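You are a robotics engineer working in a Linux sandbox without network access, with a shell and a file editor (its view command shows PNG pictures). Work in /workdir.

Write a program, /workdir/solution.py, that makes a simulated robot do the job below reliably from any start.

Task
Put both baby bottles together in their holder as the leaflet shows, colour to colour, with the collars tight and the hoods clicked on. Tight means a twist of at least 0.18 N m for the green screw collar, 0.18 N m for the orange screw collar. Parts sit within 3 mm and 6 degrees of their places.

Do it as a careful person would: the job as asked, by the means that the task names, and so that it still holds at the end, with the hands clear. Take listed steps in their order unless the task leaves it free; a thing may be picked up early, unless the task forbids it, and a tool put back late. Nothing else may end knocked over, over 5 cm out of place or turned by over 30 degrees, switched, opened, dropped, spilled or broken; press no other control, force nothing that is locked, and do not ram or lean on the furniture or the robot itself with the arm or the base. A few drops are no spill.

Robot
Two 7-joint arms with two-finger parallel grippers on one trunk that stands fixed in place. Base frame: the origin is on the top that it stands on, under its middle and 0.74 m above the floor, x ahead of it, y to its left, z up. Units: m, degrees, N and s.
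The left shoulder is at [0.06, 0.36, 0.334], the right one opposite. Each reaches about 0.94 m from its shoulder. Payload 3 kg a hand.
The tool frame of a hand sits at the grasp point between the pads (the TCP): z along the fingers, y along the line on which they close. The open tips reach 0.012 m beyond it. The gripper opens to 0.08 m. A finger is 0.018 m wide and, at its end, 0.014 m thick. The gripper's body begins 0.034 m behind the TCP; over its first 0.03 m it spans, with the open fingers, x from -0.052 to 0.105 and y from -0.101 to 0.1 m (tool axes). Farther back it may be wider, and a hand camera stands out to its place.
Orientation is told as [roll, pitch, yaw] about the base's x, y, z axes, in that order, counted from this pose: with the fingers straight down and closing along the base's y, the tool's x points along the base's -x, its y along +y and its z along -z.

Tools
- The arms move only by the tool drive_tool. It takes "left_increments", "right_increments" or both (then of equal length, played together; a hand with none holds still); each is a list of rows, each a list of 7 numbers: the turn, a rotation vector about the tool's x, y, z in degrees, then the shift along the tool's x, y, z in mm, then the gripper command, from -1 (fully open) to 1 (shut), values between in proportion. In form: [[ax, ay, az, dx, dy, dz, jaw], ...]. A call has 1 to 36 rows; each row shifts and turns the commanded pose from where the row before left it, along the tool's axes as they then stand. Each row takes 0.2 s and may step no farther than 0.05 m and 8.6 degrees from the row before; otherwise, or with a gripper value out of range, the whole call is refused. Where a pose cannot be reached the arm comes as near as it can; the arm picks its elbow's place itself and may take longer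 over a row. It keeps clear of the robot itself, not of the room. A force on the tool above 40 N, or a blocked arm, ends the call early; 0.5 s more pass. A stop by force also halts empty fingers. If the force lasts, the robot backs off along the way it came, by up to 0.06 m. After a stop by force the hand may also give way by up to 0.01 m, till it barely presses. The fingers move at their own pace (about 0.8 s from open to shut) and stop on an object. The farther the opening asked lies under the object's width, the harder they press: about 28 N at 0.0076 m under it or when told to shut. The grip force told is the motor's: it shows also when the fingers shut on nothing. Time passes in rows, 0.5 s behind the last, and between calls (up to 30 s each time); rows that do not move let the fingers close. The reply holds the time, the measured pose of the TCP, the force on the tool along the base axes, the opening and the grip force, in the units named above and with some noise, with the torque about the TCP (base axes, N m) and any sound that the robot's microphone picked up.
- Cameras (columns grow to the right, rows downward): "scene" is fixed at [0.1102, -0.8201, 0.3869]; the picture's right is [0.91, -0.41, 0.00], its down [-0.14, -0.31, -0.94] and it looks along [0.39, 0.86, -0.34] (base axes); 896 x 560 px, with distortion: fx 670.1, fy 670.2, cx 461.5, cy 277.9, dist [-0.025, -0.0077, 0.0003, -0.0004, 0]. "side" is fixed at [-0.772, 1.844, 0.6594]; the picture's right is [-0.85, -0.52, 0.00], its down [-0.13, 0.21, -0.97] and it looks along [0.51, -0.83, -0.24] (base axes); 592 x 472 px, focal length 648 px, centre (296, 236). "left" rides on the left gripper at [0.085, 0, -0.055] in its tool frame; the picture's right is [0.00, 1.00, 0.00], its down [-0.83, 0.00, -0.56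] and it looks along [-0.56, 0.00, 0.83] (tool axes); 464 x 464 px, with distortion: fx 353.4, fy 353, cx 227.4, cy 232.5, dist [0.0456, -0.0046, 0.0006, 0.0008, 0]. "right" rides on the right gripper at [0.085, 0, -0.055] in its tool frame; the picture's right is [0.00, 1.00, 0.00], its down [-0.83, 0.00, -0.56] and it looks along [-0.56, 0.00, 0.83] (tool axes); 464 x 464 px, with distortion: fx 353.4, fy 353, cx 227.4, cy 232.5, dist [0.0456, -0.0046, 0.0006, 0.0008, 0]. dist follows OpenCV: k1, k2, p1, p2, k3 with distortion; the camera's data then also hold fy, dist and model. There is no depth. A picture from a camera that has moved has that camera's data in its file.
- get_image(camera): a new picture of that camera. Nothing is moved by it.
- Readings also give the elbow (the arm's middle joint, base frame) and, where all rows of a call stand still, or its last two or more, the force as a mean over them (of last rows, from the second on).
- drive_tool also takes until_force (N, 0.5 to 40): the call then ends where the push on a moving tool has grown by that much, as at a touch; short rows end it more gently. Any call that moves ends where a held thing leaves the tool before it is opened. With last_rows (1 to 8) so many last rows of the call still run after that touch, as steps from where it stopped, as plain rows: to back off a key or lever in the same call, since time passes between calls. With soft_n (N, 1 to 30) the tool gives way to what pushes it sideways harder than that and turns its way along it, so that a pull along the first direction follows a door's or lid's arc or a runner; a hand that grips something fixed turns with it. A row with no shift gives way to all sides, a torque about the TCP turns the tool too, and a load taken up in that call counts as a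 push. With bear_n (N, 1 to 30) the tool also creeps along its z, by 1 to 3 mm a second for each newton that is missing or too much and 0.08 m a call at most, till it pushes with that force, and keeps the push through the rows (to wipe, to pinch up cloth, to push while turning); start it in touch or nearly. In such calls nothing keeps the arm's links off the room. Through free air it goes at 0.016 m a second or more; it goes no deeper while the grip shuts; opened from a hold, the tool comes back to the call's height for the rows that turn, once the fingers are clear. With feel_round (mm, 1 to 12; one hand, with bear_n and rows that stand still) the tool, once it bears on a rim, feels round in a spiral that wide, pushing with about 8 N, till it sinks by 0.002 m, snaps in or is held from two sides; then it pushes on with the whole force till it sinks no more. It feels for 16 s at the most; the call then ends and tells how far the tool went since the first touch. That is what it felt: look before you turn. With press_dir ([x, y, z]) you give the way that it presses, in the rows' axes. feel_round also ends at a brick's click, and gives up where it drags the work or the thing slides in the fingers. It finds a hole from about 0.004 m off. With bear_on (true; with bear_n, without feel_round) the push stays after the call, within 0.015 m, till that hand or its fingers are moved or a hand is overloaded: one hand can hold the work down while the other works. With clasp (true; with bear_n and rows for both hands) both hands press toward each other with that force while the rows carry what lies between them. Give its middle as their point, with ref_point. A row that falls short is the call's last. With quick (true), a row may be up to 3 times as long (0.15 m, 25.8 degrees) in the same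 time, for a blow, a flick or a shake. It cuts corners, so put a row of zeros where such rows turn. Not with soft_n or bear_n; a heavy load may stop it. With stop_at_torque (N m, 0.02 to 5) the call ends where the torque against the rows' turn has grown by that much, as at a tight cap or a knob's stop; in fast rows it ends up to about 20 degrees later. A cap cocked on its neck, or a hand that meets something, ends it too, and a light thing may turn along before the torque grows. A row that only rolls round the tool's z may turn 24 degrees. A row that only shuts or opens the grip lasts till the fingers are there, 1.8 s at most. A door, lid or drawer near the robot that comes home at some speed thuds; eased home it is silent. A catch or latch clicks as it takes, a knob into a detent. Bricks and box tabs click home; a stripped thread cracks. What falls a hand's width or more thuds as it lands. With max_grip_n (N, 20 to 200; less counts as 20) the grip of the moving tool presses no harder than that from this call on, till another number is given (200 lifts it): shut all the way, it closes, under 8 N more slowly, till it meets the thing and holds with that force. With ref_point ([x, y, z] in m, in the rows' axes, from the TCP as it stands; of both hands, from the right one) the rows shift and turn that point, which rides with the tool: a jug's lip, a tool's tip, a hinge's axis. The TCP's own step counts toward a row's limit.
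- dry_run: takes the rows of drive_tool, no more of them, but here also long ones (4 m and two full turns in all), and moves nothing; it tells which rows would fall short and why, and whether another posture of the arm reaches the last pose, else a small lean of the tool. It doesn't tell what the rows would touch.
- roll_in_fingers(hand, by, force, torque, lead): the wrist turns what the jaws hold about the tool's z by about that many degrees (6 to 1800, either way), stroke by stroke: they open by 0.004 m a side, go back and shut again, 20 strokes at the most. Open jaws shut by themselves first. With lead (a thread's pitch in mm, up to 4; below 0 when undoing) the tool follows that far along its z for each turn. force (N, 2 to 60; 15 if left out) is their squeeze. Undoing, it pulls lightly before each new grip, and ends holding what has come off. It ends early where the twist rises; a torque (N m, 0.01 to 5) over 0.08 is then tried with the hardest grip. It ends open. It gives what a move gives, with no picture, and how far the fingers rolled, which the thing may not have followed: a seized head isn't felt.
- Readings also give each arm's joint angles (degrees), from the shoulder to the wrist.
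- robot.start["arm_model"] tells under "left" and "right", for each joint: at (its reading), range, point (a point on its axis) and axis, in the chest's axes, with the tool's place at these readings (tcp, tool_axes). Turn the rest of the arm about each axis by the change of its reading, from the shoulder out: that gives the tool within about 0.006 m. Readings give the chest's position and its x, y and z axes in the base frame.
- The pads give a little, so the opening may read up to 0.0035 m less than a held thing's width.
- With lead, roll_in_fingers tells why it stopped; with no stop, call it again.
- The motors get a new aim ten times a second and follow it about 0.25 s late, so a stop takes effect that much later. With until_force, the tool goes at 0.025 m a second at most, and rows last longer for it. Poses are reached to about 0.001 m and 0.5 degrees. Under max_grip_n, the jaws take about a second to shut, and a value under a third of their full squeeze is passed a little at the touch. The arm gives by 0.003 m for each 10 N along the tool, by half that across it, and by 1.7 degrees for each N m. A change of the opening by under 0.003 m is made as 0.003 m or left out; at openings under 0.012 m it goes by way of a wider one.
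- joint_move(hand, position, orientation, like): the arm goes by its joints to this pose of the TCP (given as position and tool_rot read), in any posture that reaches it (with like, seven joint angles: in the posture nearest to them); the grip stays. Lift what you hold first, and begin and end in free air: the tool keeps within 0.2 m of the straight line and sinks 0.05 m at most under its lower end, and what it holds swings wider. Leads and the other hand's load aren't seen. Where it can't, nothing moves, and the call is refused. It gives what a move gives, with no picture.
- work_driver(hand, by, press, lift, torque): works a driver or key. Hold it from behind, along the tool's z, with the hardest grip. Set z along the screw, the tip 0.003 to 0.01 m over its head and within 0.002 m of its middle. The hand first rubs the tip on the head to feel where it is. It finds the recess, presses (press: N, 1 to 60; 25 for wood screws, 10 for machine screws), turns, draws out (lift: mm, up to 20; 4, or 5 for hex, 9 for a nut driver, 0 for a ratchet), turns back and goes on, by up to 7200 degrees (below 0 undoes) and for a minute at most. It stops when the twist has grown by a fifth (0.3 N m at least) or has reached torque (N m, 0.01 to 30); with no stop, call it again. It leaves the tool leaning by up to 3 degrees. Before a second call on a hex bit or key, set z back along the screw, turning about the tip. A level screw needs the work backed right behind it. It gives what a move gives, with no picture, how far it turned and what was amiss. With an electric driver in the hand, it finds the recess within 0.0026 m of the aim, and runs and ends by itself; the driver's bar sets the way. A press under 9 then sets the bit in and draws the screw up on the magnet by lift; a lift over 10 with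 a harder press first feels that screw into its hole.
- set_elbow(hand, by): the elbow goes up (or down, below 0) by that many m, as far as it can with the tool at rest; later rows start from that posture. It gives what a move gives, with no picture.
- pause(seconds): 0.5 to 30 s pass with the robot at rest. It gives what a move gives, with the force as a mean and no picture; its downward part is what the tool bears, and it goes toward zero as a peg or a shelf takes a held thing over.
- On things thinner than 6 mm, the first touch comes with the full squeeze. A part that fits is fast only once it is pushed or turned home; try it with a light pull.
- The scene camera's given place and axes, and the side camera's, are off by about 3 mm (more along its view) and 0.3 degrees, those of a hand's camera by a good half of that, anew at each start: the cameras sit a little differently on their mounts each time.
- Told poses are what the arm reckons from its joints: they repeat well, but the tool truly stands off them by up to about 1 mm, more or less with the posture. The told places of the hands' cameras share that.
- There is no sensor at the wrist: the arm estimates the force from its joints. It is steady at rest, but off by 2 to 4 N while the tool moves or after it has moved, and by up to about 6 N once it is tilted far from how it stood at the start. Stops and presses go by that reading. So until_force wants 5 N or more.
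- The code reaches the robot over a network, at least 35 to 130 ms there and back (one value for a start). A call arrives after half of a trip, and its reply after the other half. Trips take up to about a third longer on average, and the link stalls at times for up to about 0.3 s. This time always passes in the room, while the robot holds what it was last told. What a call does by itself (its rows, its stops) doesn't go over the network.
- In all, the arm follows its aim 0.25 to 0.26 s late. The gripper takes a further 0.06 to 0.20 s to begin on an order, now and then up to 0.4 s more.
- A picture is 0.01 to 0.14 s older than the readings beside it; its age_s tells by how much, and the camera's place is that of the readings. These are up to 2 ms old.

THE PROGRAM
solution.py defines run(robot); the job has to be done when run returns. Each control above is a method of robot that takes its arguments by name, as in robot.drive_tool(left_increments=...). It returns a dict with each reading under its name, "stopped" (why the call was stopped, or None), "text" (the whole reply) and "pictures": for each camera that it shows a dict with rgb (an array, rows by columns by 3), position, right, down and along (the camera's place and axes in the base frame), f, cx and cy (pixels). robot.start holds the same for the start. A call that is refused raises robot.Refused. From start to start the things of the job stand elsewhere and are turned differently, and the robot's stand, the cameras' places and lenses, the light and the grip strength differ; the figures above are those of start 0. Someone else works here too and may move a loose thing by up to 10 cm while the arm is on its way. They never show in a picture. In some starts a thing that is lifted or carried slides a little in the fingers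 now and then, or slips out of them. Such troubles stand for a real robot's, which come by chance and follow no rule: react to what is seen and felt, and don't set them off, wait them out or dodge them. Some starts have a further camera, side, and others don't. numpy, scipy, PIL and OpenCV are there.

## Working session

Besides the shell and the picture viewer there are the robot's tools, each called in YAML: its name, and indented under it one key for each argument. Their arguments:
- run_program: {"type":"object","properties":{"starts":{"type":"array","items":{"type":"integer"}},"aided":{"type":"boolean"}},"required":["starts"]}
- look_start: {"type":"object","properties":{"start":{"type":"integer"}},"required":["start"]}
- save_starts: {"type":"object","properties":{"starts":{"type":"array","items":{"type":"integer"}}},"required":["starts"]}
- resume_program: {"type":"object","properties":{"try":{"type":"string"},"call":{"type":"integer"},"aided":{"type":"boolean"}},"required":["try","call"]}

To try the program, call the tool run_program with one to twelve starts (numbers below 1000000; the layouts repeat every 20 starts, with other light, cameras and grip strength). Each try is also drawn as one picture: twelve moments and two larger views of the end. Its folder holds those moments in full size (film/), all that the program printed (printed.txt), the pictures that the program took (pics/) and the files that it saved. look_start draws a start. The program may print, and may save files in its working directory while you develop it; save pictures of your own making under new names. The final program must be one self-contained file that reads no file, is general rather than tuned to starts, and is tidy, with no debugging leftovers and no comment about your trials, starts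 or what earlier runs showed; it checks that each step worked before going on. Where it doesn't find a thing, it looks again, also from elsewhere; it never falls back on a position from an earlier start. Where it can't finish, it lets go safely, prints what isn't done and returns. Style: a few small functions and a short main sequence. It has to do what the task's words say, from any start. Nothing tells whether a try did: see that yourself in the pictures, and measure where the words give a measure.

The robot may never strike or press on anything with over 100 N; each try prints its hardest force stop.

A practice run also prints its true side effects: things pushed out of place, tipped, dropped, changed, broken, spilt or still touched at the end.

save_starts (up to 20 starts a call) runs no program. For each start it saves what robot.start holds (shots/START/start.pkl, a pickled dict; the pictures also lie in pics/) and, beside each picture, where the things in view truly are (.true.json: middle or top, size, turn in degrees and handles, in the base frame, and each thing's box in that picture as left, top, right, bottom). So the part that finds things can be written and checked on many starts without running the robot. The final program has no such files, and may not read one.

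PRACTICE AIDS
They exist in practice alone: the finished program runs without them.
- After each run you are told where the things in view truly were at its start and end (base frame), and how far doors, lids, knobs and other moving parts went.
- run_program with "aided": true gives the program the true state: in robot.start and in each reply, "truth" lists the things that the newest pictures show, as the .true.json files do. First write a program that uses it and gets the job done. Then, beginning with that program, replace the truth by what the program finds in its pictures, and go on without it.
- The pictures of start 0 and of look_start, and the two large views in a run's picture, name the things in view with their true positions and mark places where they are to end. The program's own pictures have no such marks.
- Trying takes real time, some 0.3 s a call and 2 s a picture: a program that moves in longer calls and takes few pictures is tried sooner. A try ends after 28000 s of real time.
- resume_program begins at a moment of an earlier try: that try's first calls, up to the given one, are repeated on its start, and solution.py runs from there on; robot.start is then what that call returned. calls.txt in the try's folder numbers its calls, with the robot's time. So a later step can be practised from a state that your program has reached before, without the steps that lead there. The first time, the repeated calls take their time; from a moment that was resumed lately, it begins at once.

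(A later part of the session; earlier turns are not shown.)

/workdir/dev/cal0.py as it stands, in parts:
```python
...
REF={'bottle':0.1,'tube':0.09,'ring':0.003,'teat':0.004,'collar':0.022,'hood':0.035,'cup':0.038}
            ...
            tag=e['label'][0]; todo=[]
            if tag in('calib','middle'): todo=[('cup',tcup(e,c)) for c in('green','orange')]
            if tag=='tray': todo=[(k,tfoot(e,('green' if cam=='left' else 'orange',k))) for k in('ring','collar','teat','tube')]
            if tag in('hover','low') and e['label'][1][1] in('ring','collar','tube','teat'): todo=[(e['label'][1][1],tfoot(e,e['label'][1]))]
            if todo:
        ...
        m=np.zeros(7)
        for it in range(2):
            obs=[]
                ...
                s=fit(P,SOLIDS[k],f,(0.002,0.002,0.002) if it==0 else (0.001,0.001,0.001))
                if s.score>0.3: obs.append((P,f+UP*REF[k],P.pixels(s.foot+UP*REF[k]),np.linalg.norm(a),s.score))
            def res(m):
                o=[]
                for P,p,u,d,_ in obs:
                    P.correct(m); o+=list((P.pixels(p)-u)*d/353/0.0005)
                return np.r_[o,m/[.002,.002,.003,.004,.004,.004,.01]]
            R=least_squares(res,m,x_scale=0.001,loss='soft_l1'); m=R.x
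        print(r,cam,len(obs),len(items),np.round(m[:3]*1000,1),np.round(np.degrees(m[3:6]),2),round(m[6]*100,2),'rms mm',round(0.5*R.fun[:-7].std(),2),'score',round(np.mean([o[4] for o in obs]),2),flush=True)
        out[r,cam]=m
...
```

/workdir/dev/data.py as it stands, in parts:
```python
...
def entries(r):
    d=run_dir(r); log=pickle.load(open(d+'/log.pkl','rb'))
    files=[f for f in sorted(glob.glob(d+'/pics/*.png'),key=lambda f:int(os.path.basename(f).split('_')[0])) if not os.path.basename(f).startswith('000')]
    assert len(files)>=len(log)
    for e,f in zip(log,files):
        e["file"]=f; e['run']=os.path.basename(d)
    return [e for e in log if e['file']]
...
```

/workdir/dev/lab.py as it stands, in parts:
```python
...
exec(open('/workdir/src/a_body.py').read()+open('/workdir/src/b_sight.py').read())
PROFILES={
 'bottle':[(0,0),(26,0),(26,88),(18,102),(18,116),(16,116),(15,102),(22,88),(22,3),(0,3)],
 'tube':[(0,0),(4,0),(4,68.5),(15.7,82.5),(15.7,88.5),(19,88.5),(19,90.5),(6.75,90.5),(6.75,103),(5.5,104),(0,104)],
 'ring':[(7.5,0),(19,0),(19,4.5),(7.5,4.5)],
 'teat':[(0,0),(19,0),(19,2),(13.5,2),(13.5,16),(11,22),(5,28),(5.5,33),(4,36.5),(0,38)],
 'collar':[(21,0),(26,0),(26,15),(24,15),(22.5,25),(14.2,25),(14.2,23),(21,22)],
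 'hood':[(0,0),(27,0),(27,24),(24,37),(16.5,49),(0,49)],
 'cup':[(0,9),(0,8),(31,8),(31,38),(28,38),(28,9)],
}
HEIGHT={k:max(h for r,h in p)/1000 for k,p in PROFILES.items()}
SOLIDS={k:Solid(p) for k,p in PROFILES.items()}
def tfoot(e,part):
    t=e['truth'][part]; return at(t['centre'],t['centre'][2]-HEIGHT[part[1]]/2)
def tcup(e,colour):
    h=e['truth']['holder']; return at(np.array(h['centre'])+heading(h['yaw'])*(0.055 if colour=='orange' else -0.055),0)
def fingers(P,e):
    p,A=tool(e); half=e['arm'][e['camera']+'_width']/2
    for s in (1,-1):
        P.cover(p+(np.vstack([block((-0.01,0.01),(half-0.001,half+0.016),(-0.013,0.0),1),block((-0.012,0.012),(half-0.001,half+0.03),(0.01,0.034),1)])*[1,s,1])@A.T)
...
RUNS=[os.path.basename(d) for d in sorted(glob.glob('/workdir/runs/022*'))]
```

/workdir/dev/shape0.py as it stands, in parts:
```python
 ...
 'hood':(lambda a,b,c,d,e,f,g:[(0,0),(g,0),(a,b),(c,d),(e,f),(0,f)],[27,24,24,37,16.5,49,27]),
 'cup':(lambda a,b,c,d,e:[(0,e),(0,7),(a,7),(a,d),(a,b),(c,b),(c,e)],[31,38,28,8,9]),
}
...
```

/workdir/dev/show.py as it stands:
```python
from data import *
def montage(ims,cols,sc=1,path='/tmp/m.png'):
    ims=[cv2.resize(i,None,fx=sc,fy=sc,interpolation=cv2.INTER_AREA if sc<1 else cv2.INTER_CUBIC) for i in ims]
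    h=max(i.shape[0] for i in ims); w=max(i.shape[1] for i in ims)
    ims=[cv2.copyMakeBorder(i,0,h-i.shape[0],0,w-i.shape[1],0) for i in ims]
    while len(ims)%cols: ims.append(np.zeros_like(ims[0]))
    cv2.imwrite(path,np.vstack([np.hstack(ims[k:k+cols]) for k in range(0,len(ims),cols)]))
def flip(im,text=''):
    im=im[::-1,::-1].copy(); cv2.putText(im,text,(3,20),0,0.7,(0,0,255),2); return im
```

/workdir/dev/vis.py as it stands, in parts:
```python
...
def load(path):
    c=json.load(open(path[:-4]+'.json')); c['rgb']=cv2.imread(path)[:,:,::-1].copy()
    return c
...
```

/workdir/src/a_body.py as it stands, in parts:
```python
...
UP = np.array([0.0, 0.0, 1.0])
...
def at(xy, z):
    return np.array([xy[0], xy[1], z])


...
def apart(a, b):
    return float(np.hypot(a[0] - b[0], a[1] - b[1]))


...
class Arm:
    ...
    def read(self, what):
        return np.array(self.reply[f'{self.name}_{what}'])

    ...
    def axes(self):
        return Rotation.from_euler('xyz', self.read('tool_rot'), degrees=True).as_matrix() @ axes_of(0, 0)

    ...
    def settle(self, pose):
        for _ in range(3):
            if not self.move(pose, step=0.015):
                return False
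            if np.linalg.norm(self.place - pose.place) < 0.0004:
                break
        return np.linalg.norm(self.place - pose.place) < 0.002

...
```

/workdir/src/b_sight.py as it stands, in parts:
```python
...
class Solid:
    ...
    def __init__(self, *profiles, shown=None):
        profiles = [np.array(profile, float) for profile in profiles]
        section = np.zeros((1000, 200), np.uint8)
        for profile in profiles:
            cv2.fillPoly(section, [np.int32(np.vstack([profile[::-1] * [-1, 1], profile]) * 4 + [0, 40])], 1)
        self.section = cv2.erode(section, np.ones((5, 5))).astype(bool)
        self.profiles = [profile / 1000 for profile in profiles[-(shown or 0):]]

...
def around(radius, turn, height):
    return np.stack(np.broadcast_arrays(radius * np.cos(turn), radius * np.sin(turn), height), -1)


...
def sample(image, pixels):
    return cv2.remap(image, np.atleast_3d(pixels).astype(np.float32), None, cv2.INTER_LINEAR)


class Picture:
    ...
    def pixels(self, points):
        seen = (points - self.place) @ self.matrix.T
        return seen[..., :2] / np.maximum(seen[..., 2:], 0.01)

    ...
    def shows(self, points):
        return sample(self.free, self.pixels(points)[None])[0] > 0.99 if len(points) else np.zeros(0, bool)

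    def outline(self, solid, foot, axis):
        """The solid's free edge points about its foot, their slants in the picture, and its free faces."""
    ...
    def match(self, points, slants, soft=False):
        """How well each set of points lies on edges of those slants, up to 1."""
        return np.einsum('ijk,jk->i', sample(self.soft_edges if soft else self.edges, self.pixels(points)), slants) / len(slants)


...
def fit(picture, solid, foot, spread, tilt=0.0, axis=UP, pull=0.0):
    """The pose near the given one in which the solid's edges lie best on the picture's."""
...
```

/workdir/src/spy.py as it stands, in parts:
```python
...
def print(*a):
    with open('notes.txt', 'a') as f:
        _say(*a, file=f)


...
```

View /tmp/m.png

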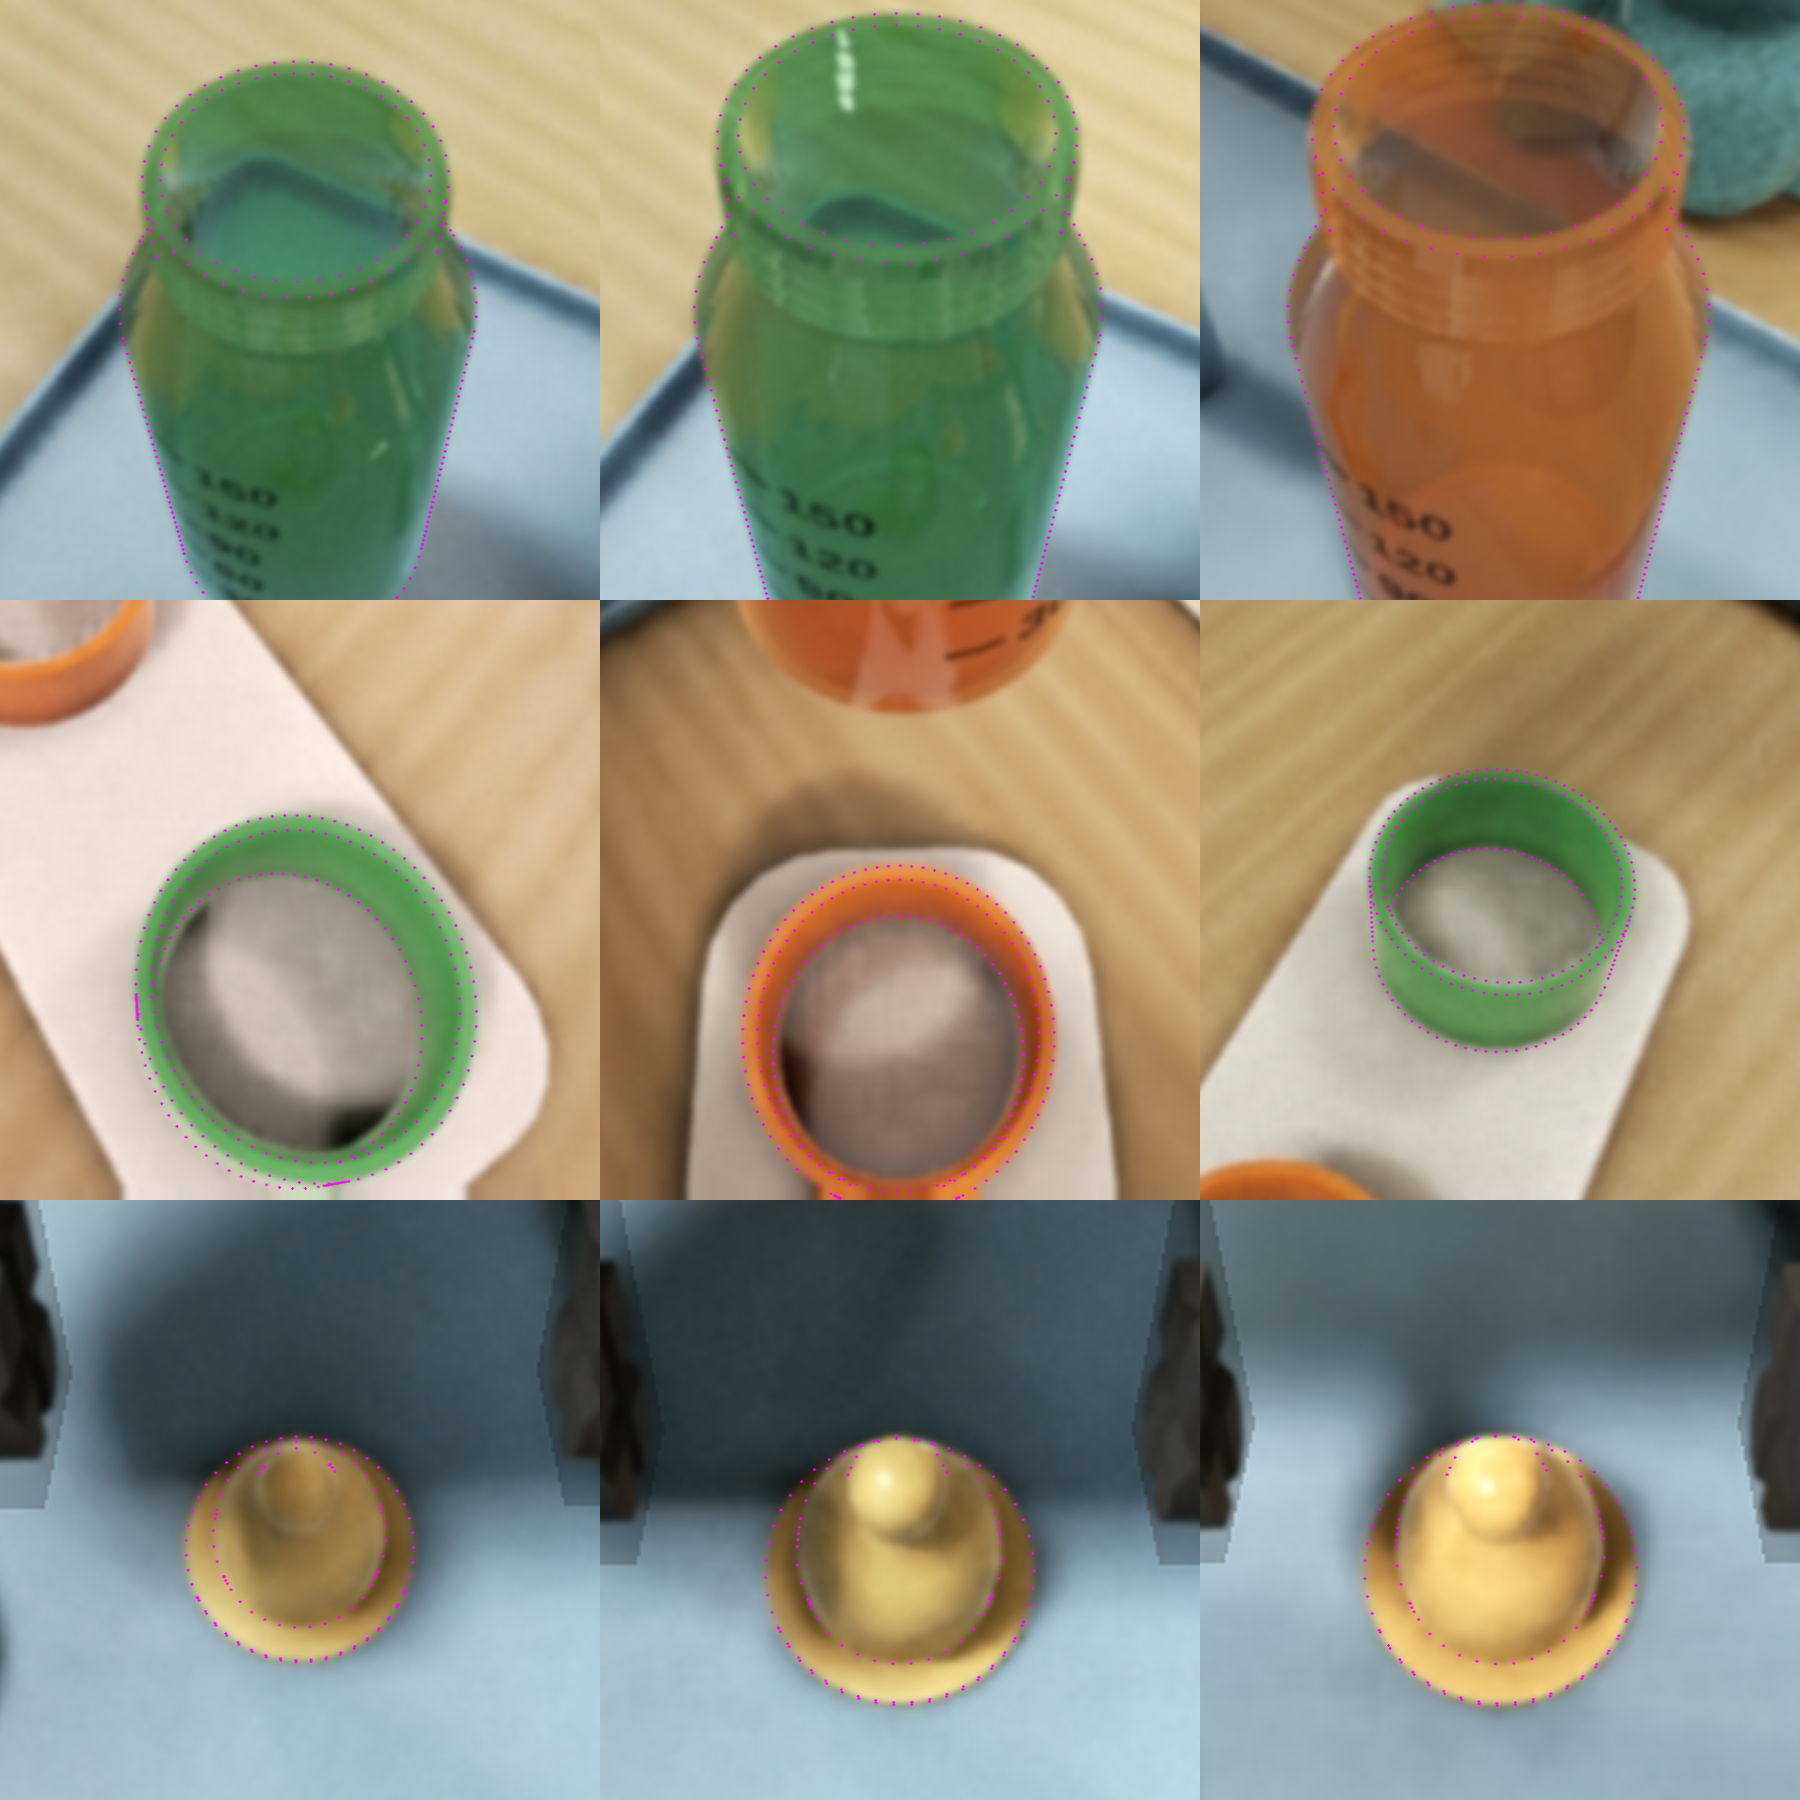

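```bash
cd /workdir; python3 - <<'E'
import re
s=open('dev/lab.py').read()
a=s.index('PROFILES={'); b=s.index('HEIGHT=')
s=s[:a]+'''PROFILES={
 'bottle':[(0,0),(24.5,0),(26,1.5),(26,88),(19,102.5),(19,116),(16.8,116),(16.8,102),(21,86),(21,3),(0,3)],
 'tube':[(0,0),(3.8,0),(3.8,68.5),(15.7,82.5),(15.7,88.5),(19,88.5),(19,90.5),(7,90.5),(7,102.5),(5.2,104),(0,104)],
 'ring':[(8.3,0),(19,0),(19,4.5),(8.3,4.5)],
 'teat':[(0,0),(19,0),(19,2),(13.5,2),(13.8,9),(12.8,16),(9.2,22),(5.5,28),(5.5,34),(3.4,37),(0,38)],
 'collar':[(21,0),(26,0),(26,15),(23.5,15),(22,25),(14.2,25),(14.2,23),(21,22)],
 'hood':[(0,0),(27,0),(27,23.5),(24,37),(15.7,48.6),(0,48.6)],
 'cup':[(0,8),(0,7),(31.3,7),(31.3,8),(31.3,39),(28.3,39),(28.3,8)],
}
'''+s[b:]
open('dev/lab.py','w').write(s)
s=open('dev/cal0.py').read()
s=s.replace("if tag in('calib','middle'): todo=[('cup',tcup(e,c)) for c in('green','orange')]","")
s=s.replace("('ring','collar','teat','tube')]","('ring','collar','teat','tube','hood','bottle')]").replace("and e['label'][1][1] in('ring','collar','tube','teat')","")
s=s.replace("obs.append((P,f+UP*REF[k],P.pixels(s.foot+UP*REF[k]),np.linalg.norm(a),s.score))","obs.append((P,f+UP*REF[k],P.pixels(s.foot+UP*REF[k]),np.linalg.norm(a),s.score,np.linalg.norm(s.foot+UP*REF[k]-P.place)/(1+m[6])))")
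s=s.replace("for P,p,u,d,_ in obs:","for P,p,u,d,_,far in obs:").replace("o+=list((P.pixels(p)-u)*d/353/0.0005)","o+=list((P.pixels(p)-u)*d/353/0.0005)+[(np.linalg.norm(p-P.place)/(1+m[6])-far)/(0.0005+0.04*d*d)]")
s=s.replace("range(2):","range(3):").replace("0.5*R.fun[:-7].std(),2)","1,0),R.fun[:-7].reshape(-1,3).std(0).round(2),R.fun[:-7].reshape(-1,3).mean(0).round(2)").replace("round(1,0),","")
s=s.replace(".004,.004,.004,.01]",".003,.003,.003,.004]")
open('dev/cal0.py','w').write(s)
s=open('dev/shape0.py').read()
s=s.replace("'cup':(lambda a,b,c,d,e:[(0,e),(0,7),(a,7),(a,d),(a,b),(c,b),(c,e)],[31,38,28,8,9])","'cup':(lambda a,b,c,d,e,f,g:[(0,e),(0,d),(f,d),(a,b),(c,b),(g,e)],[31.3,38.5,28.3,8,8.5,31,28])")
open('dev/shape0.py','w').write(s)
E
python3 dev/cal0.py; python3 dev/shape0.py cup
```

```text
022_start0 left 18 18 [-1.  -0.4 -0.6] [ 0.06 -0.06 -0.02] -0.2 rms mm [0.67 0.85 0.78] [-0.02 -0.03 -0.03] score 0.64
022_start0 right 18 18 [0.4 0.5 3.6] [-0.09 -0.04 -0.01] -0.11 rms mm [0.54 0.51 0.8 ] [ 0.03 -0.01  0.13] score 0.64
022_start10 left 18 18 [-0.6  1.1 -0.4] [-0.11 -0.06  0.01] -0.04 rms mm [0.58 0.64 0.7 ] [ 0.02 -0.   -0.01] score 0.63
022_start10 right 18 18 [-1.5 -1.3  2. ] [ 0.13 -0.09 -0.17] -0.04 rms mm [0.88 0.79 0.79] [-0.03 -0.04  0.01] score 0.64
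022_start11 left 18 18 [ 0.8 -0.1  0.4] [ 0.01 -0.07  0.11] -0.15 rms mm [0.7  0.59 0.76] [ 0.05 -0.03  0.01] score 0.64
022_start11 right 18 18 [1.4 0.2 2.6] [ 0.11 -0.    0.05] 0.08 rms mm [0.66 0.69 0.74] [-0.03 -0.04  0.04] score 0.65
022_start12 left 18 18 [-1.6  0.3  0.7] [-0.05 -0.25  0.08] 0.07 rms mm [0.82 0.47 0.78] [0.01 0.01 0.04] score 0.63
022_start12 right 18 18 [-1.5  0.5  1.4] [ 0.11 -0.02 -0.03] -0.18 rms mm [0.37 0.83 1.2 ] [-0.01  0.03 -0.04] score 0.65
022_start2 left 18 18 [-1.3  0.4  2.8] [-0.02 -0.04 -0.01] -0.04 rms mm [0.48 0.69 0.78] [0.01 0.06 0.09] score 0.63
022_start2 right 18 18 [ 1.2  0.9 -2.4] [-0.16  0.04 -0.09] 0.18 rms mm [1.22 0.58 0.82] [ 0.03 -0.03  0.07] score 0.63
022_start4 left 20 20 [-0.7  3.2  2.3] [-0.08 -0.01 -0.08] -0.13 rms mm [0.68 0.49 0.77] [-0.    0.02  0.07] score 0.64
022_start4 right 20 20 [ 0.1 -1.1 -1.3] [-0.03 -0.05  0.02] 0.04 rms mm [0.59 0.67 0.81] [-0.   -0.07  0.13] score 0.66
022_start6 left 18 18 [ 0.5 -0.1 -1.8] [-0.03 -0.06 -0.07] -0.13 rms mm [0.45 0.66 0.8 ] [ 0.01 -0.01 -0.02] score 0.64
022_start6 right 19 20 [ 0.7 -1.  -0.8] [ 0.08 -0.28 -0.06] -0.06 rms mm [0.63 0.57 0.91] [ 0.04  0.01 -0.03] score 0.63
022_start7 left 20 20 [-0.1  1.3 -1.6] [ 0.04 -0.23 -0.2 ] -0.21 rms mm [0.53 0.91 0.74] [-0.  -0.1  0.1] score 0.61
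022_start7 right 18 18 [0.5 2.3 5.3] [-0.01  0.1  -0.05] -0.08 rms mm [1.03 0.74 1.05] [0.03 0.03 0.21] score 0.66
022_start8 left 22 22 [-1.3  1.1  1.3] [-0.16 -0.12  0.08] -0.2 rms mm [0.81 0.84 0.68] [0.02 0.06 0.14] score 0.65
022_start8 right 16 16 [ 0.4 -0.8  3.4] [0.   0.03 0.  ] 0.06 rms mm [0.74 0.64 0.89] [-0.03 -0.07  0.14] score 0.63
022_start9 left 18 18 [-0.5  0.5  0.6] [-0.1   0.01 -0.19] -0.12 rms mm [0.48 0.92 0.7 ] [0.01 0.01 0.08] score 0.64
022_start9 right 18 18 [-1.3  1.3 -2.6] [ 0.09 -0.2   0.01] -0.09 rms mm [0.49 0.62 0.84] [-0.02 -0.    0.07] score 0.63
cup 50 0.583 [31.3 39.3 28.3  8.   7.7 31.  28. ] [-0.29  0.45  0.9 ] [1.04 0.88 0.47]
cup 50 0.593 [31.3 39.8 28.3  8.5  7.7 31.  27.5] [-0.29  0.45  0.78] [1.06 0.91 0.38]
cup 50 0.6 [31.3 39.8 28.6  8.5  8.  31.  27.5] [-0.28  0.47  0.61] [1.06 0.9  0.37]
cup 50 0.616 [31.5 39.6 28.6  8.7  8.2 30.8 27.5] [-0.27  0.46  0.42] [1.06 0.91 0.25]
cup [(0.0, 8.2), (0.0, 8.7), (30.8, 8.7), (31.5, 39.6), (28.6, 39.6), (27.5, 8.2)]
```

```bash
cd /workdir; sed -i "s/ 'cup':\[(0,8).*/ 'cup':[(0,8.6),(0,7),(30.8,7),(30.8,8.6),(31.5,40),(28.6,40),(27.5,8.6)],/" dev/lab.py; cat > dev/col0.py <<'E'
import sys; sys.path.insert(0,'/workdir/dev')
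from lab import *
import matplotlib; matplotlib.use('Agg'); import matplotlib.pyplot as plt
M=pickle.load(open('/workdir/dev/mounts.pkl','rb'))
D={}; W={}
for r in RUNS:
    E=entries(r)
    for e in E:
        if e['label']==('middle',):
            P=Picture(pic(e)); pts=np.vstack([tcup(e,c)+around(0.04,np.arange(24)*np.pi/12,0.008) for c in('green','orange')])
            c=sample(P.rgb,P.pixels(pts)[None])[0]; c=c[c.min(1)>=np.median(c.min(1))]; w=np.median(c,0); W[r,e['camera']]=w/w.mean(); print(r,e['camera'],w.round())
    for e in E:
        if not e['label'] or e['camera']=='scene': continue
        tag=e['label'][0]; cam=e['camera']; todo=[]
        col='green' if cam=='left' else 'orange'
        if tag in('calib','middle'): todo=[((c,'cup'),tcup(e,c)) for c in('green','orange')]
        if tag=='tray': todo=[((col,k),tfoot(e,(col,k))) for k in list(PROFILES)[:6]]
        if tag in('hover','low','after'): todo=[(e['label'][1],tfoot(e,e['label'][1]))]
        if not todo: continue
        P=Picture(pic(e),M[r,cam],W[r,cam]); fingers(P,e)
        for part,f in todo:
            s=fit(P,SOLIDS[part[1]],f,(0.001,0.001,0))
            D.setdefault(part if part[1] in('cup','bottle','collar','hood') else part[1],[]).append((*s.colour,s.score,tag=='after'))
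        if tag=='tray':
            t=np.array(e['truth']['firsttray' if cam=='left' else 'secondtray']['centre'])
            for d in np.random.uniform(-0.12,0.12,(5,)): D.setdefault('tray',[]).append((*sample(P.rgb,P.pixels(at(t+[0,d,0],0.004))[None,None])[0,0],0,0))
            for d in np.random.uniform(-0.12,0.12,(5,)): D.setdefault('wood',[]).append((*sample(P.rgb,P.pixels(at(t+[d,0.18*np.sign(t[1]),0],0.004))[None,None])[0,0],0,0))
pickle.dump(W,open('/workdir/dev/whites.pkl','wb'))
plt.figure(figsize=(14,11))
for (k,v),m in zip(D.items(),'ovs^<>Dp*hXP+x'):
    v=np.array(v); a=np.log((v[:,0]+8)/(v[:,1]+8)); b=np.log((v[:,2]+8)/(v[:,1]+8))
    plt.scatter(a,b,label=str(k),marker=m,s=20+30*v[:,4]); print(k,'score',np.percentile(v[v[:,4]==0,3],[0,10,50]).round(2), np.percentile(v[v[:,4]==1,3],[0,10,50]).round(2) if v[:,4].any() else '')
plt.legend(); plt.grid(); plt.tight_layout(); plt.savefig('/tmp/m.png',dpi=90)
E
python3 dev/col0.py
```

```text
Traceback (most recent call last):
  File "/workdir/dev/col0.py", line 3, in <module>
    import matplotlib; matplotlib.use('Agg'); import matplotlib.pyplot as plt
    ^^^^^^^^^^^^^^^^^
ModuleNotFoundError: No module named 'matplotlib'
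```

View /tmp/m.png

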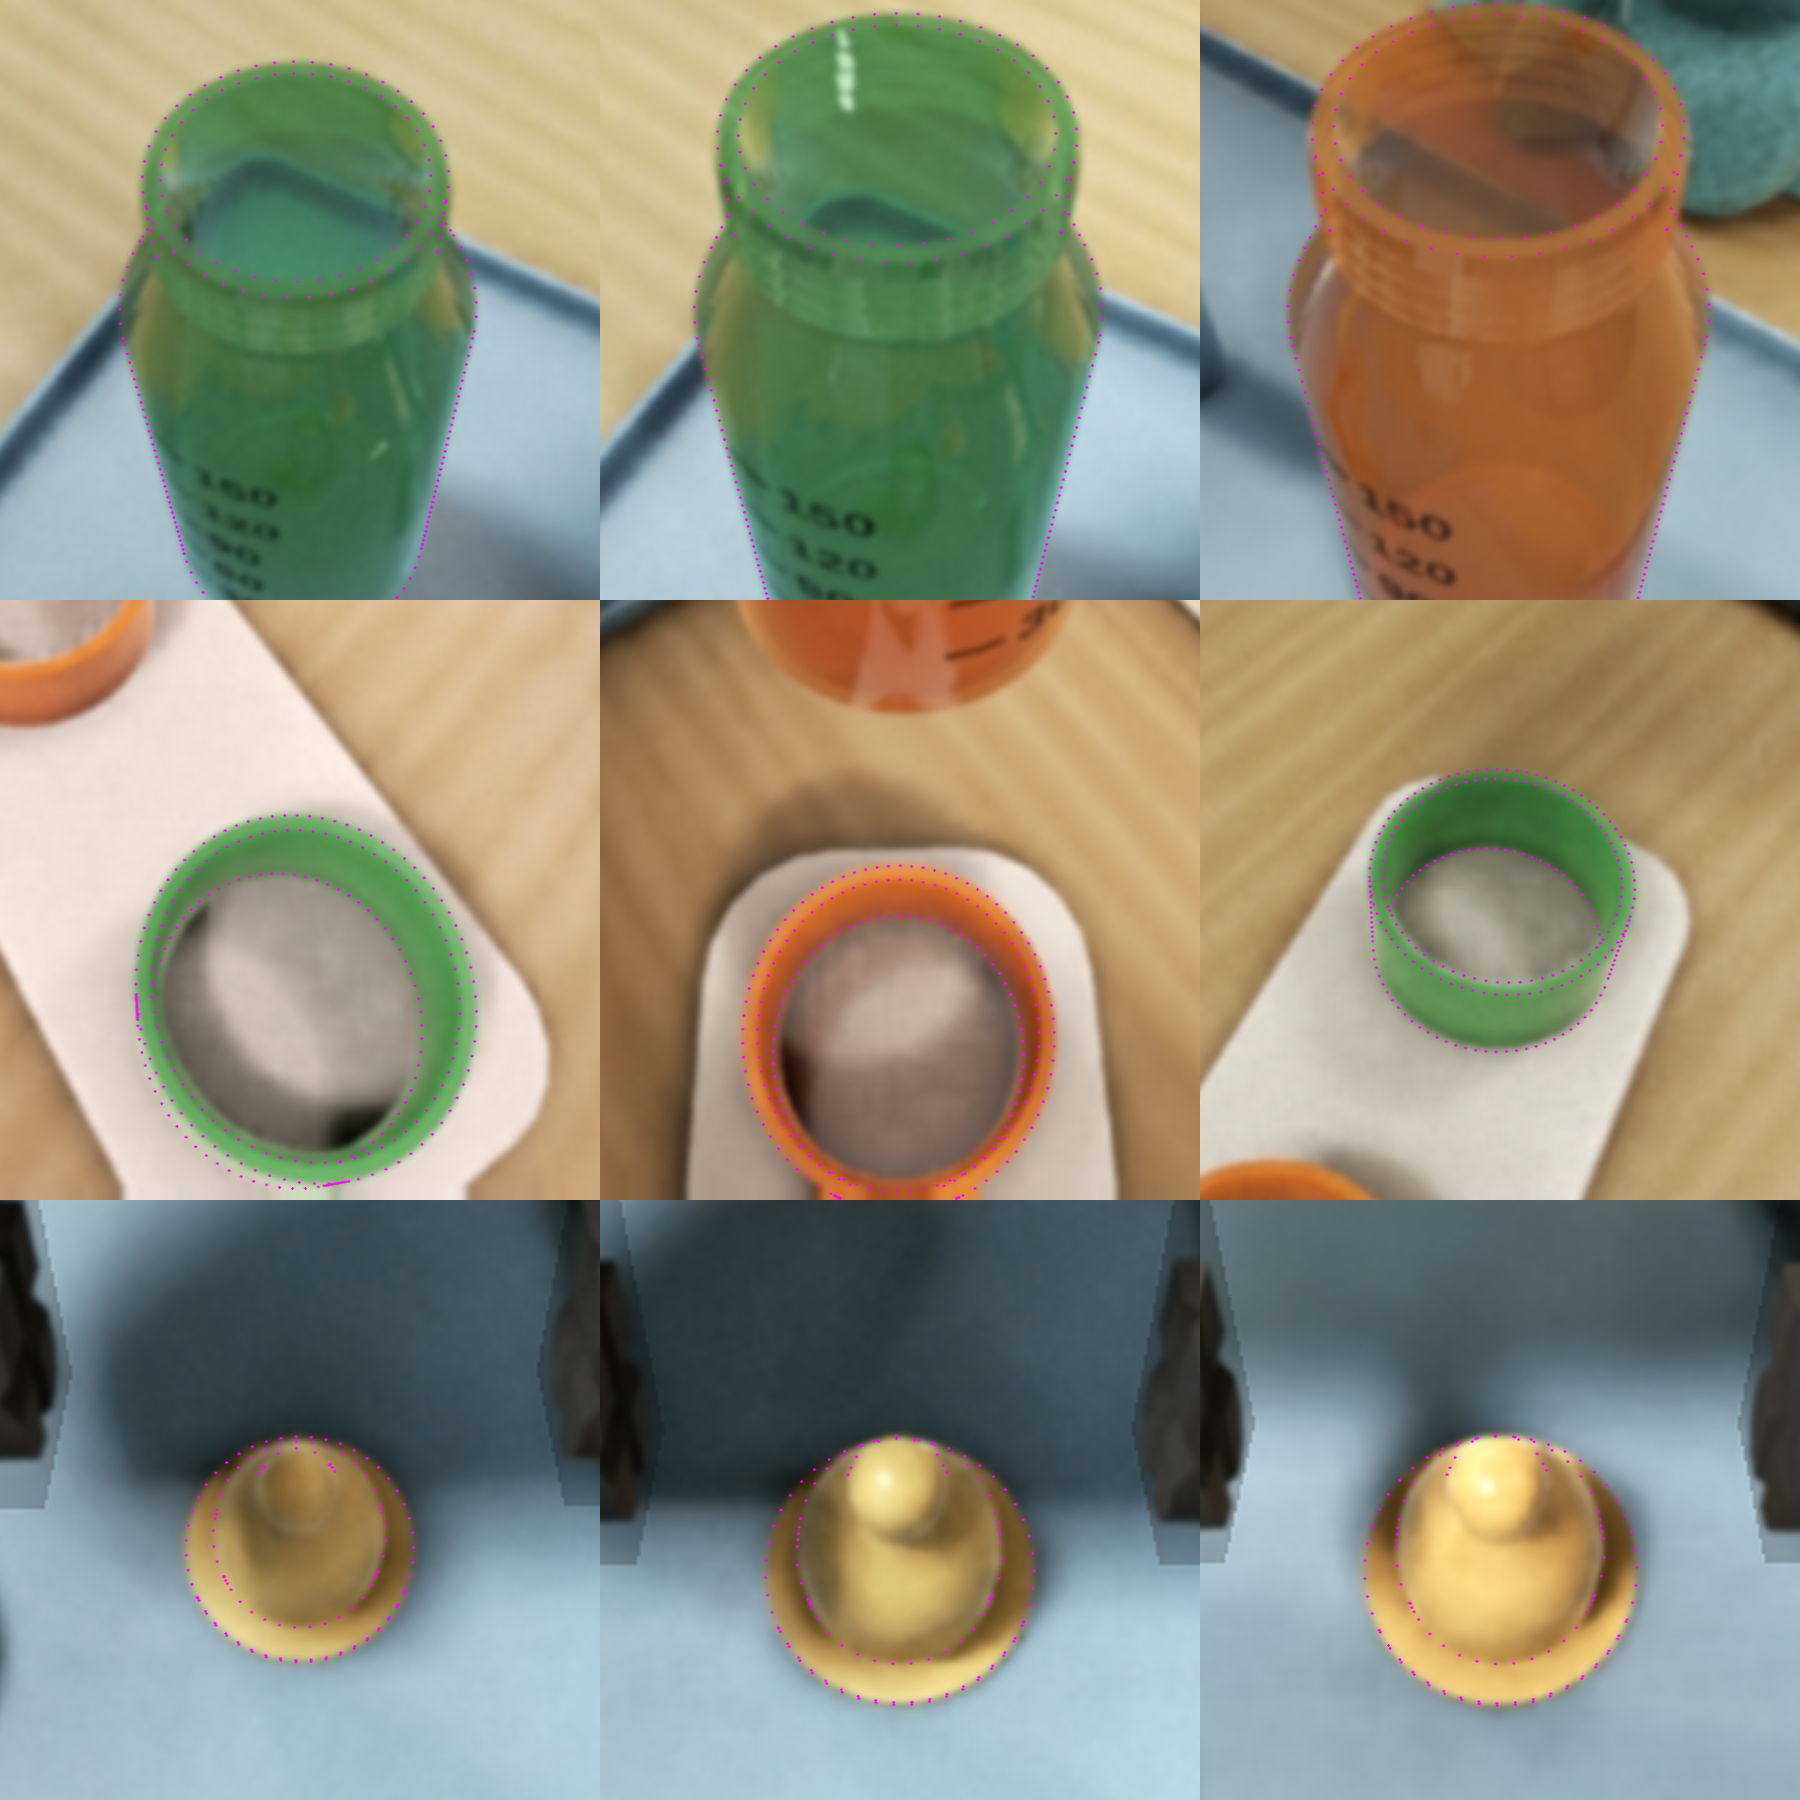

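```bash
cd /workdir; python3 - <<'E'
s=open('dev/col0.py').read()
s=s.replace("import matplotlib; matplotlib.use('Agg'); import matplotlib.pyplot as plt\n","")
s=s[:s.index("plt.figure")]+'''
for k,v in D.items():
    v=np.array(v); h=cv2.cvtColor(np.float32(v[None,:,:3]),cv2.COLOR_RGB2HSV)[0]
    q=[0,3,50,97,100]
    print(str(k).ljust(22),'H',np.percentile(h[:,0],q).round(),'S',np.percentile(h[:,1],q).round(2),'score',np.percentile(v[v[:,4]==0,3],[0,10,50]).round(2), np.percentile(v[v[:,4]==1,3],[0,10,50]).round(2) if v[:,4].any() else '')
'''
s=s.replace("; print(r,e['camera'],w.round())","; print(w.round(),end=' ')")
open('dev/col0.py','w').write(s)
E
python3 dev/col0.py
```

```text
[228. 228. 222.] [203. 201. 190.] [200. 190. 179.] [217. 194. 174.] [231. 222. 211.] [234. 221. 206.] [217. 211. 199.] [212. 201. 186.] [242. 234. 222.] [180. 169. 155.] [236. 236. 228.] [190. 192. 184.] [216. 195. 177.] [191. 187. 172.] [229. 218. 200.] [205. 199. 184.] [221. 212. 198.] [201. 196. 174.] [247. 232. 218.] [208. 197. 183.] ('green', 'bottle')    H [ 99.  99. 130. 156. 158.] S [0.26 0.31 0.35 0.37 0.38] score [0.42 0.48 0.52] [0.45 0.47 0.5 ]
tube                   H [ 34. 193. 208. 276. 334.] S [0.08 0.17 0.53 0.59 0.6 ] score [0.36 0.38 0.44] [0.41 0.44 0.49]
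ring                   H [ 28.  38. 215. 289. 337.] S [0.   0.01 0.05 0.16 0.17] score [0.54 0.61 0.7 ] [0.6  0.64 0.67]
teat                   H [ 0. 35. 43. 49. 50.] S [0.   0.28 0.41 0.5  0.57] score [0.25 0.56 0.62] [0.   0.36 0.46]
('green', 'collar')    H [117. 117. 134. 142. 142.] S [0.25 0.29 0.42 0.48 0.51] score [0.55 0.6  0.68] [0.55 0.58 0.61]
('green', 'hood')      H [112. 113. 136. 152. 153.] S [0.24 0.25 0.29 0.32 0.33] score [0.5  0.61 0.65] [0.53 0.55 0.61]
tray                   H [202. 203. 207. 213. 213.] S [0.19 0.19 0.26 0.32 0.34] score [0. 0. 0.] 
wood                   H [29. 34. 40. 43. 43.] S [0.09 0.11 0.21 0.29 0.33] score [0. 0. 0.] 
('orange', 'bottle')   H [21. 22. 24. 28. 35.] S [0.32 0.33 0.49 0.63 0.64] score [0.44 0.47 0.53] [0.43 0.45 0.47]
('orange', 'collar')   H [20. 20. 25. 30. 33.] S [0.54 0.55 0.65 0.75 0.76] score [0.68 0.68 0.72] [0.49 0.52 0.55]
('orange', 'hood')     H [29. 29. 45. 53. 57.] S [0.25 0.28 0.4  0.57 0.58] score [0.65 0.66 0.71] [0.5  0.5  0.55]
('green', 'cup')       H [102. 104. 115. 125. 126.] S [0.17 0.18 0.28 0.35 0.37] score [0.53 0.55 0.6 ] 
('orange', 'cup')      H [18. 20. 26. 33. 35.] S [0.33 0.38 0.47 0.61 0.64] score [0.58 0.61 0.66] 
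```

```bash
cd /workdir; cat >> src/b_sight.py <<'E'


def square(reach, step):
    ticks = np.arange(-int(reach / step), int(reach / step) + 1) * step
    return np.stack(np.meshgrid(ticks, ticks, [0.0]), -1).reshape(-1, 3)


def search(picture, solid, middle, reach, axes=(UP,), count=8):
    """The likeliest poses of the solid on the level of that point and within reach of it, best first."""
    found, tiles = [], middle + square(reach + 0.02, 0.04)
    for tile in tiles[picture.shows(tiles + axes[0] * solid.length / 2) | (np.abs(tiles - middle).sum(axis=1) == 0)]:
        step = np.linalg.norm(tile + axes[0] * solid.length - picture.place) / 140
        tries = tile + square(0.02 + step / 2, step)
        for axis in axes:
            points, slants, _, share = picture.outline(solid, tile, axis)
            if share > 0.5:
                scores = picture.match(tries[:, None] + points[::2], slants[::2], soft=True)
                found.append((scores.max(), tries[scores.argmax()], axis, step))
    found.sort(key=lambda find: -find[0])
    return sorted((fit(picture, solid, foot, (step, step, 0), axis=axis) for _, foot, axis, step in found[:count]), key=lambda seen: -seen.score)


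TINTS = {'green': (80, 170, 0.13, 1), 'orange': (8, 65, 0.22, 1), 'blue': (185, 230, 0.35, 1), 'white': (0, 360, 0, 0.22), 'amber': (28, 60, 0.25, 1)}


def tinted(rgb, tint):
    hue, depth, _ = cv2.cvtColor(np.float32(rgb).reshape(-1, 1, 3), cv2.COLOR_RGB2HSV).reshape(np.shape(rgb)).T
    low, high, least, most = TINTS[tint]
    return ((low <= hue) & (hue <= high) & (least <= depth) & (depth <= most)).T
E
sed -i 's/        self.profiles = \[profile \/ 1000 for profile in profiles\[-(shown or 0):\]\]/&\n        self.length = self.profiles[-1][:, 1].max()/' src/b_sight.py
cat > dev/srch0.py <<'E'
import sys; sys.path.insert(0,'/workdir/dev')
from lab import *
M=pickle.load(open('/workdir/dev/mounts.pkl','rb')); W=pickle.load(open('/workdir/dev/whites.pkl','rb'))
T={'tube':'blue','ring':'white','teat':'amber'}; D={}
for r in RUNS:
    for e in entries(r):
        if not e['label'] or e['camera']=='scene': continue
        tag=e['label'][0]; cam=e['camera']; todo=[]; col='green' if cam=='left' else 'orange'
        if tag=='middle': todo=[((c,'cup'),tcup(e,c),np.array([0.33,0.02,0]),0.2) for c in('green','orange')]
        if tag=='tray': todo=[((col,k),tfoot(e,(col,k)),np.array([0.37,0.35 if cam=='left' else -0.35,tfoot(e,(col,k))[2]]),0.22) for k in list(PROFILES)[:6]]
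        if tag=='hover': f=tfoot(e,e['label'][1]); todo=[(e['label'][1],f,f+[0.013,0.022,0],0.12)]
        if not todo: continue
        P=Picture(pic(e),np.zeros(7) if tag=='middle' else M[r,cam],np.ones(3) if tag=='middle' else W[r,cam]); fingers(P,e)
        for part,f,mid,reach in todo:
            t0=time.time(); S=search(P,SOLIDS[part[1]],mid,reach); t0=time.time()-t0
            S=[s for s in S if tinted(s.colour,T.get(part[1],part[0]))]
            good=max([s.score for s in S if apart(s.foot,f)<0.004],default=0); bad=max([(s.score,apart(s.foot,f)) for s in S if apart(s.foot,f)>=0.004],default=(0,0))
            D.setdefault((tag,part[1]),[]).append((good,bad[0],good-bad[0],t0))
            if good<bad[0]+0.08: print(r,e['call'],tag,part,round(good,2),np.round(bad,3))
for k,v in D.items():
    v=np.array(v); print(k,'good',np.percentile(v[:,0],[0,10,50]).round(2),'bad',np.percentile(v[:,1],[50,90,100]).round(2),'margin',v[:,2].min().round(2),'t',v[:,3].mean().round(2))
E
python3 dev/srch0.py
```

```text
022_start6 188 hover ('orange', 'teat') 0 [0.644 0.008]
022_start7 18 middle ('green', 'cup') 0 [0.539 0.005]
('tray', 'bottle') good [0.42 0.46 0.52] bad [0.31 0.36 0.38] margin 0.13 t 0.96
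('tray', 'tube') good [0.37 0.38 0.49] bad [0.   0.   0.23] margin 0.16 t 0.71
('tray', 'ring') good [0.74 0.76 0.8 ] bad [0.   0.4  0.46] margin 0.35 t 0.33
('tray', 'teat') good [0.51 0.53 0.58] bad [0.11 0.31 0.38] margin 0.22 t 0.64
('tray', 'collar') good [0.55 0.59 0.68] bad [0.36 0.4  0.44] margin 0.25 t 0.81
('tray', 'hood') good [0.61 0.63 0.66] bad [0.47 0.52 0.55] margin 0.1 t 0.56
('middle', 'cup') good [0.   0.58 0.63] bad [0.   0.29 0.54] margin -0.54 t 0.72
('hover', 'bottle') good [0.47 0.5  0.54] bad [0.12 0.14 0.18] margin 0.36 t 0.56
('hover', 'tube') good [0.36 0.38 0.43] bad [0.11 0.14 0.16] margin 0.25 t 0.46
('hover', 'ring') good [0.59 0.65 0.69] bad [0.17 0.21 0.23] margin 0.39 t 0.19
('hover', 'teat') good [0.   0.59 0.63] bad [0.17 0.23 0.64] margin -0.64 t 0.3
('hover', 'collar') good [0.68 0.7  0.73] bad [0.3  0.35 0.36] margin 0.39 t 0.45
('hover', 'hood') good [0.59 0.64 0.69] bad [0.   0.1  0.29] margin 0.41 t 0.29
```

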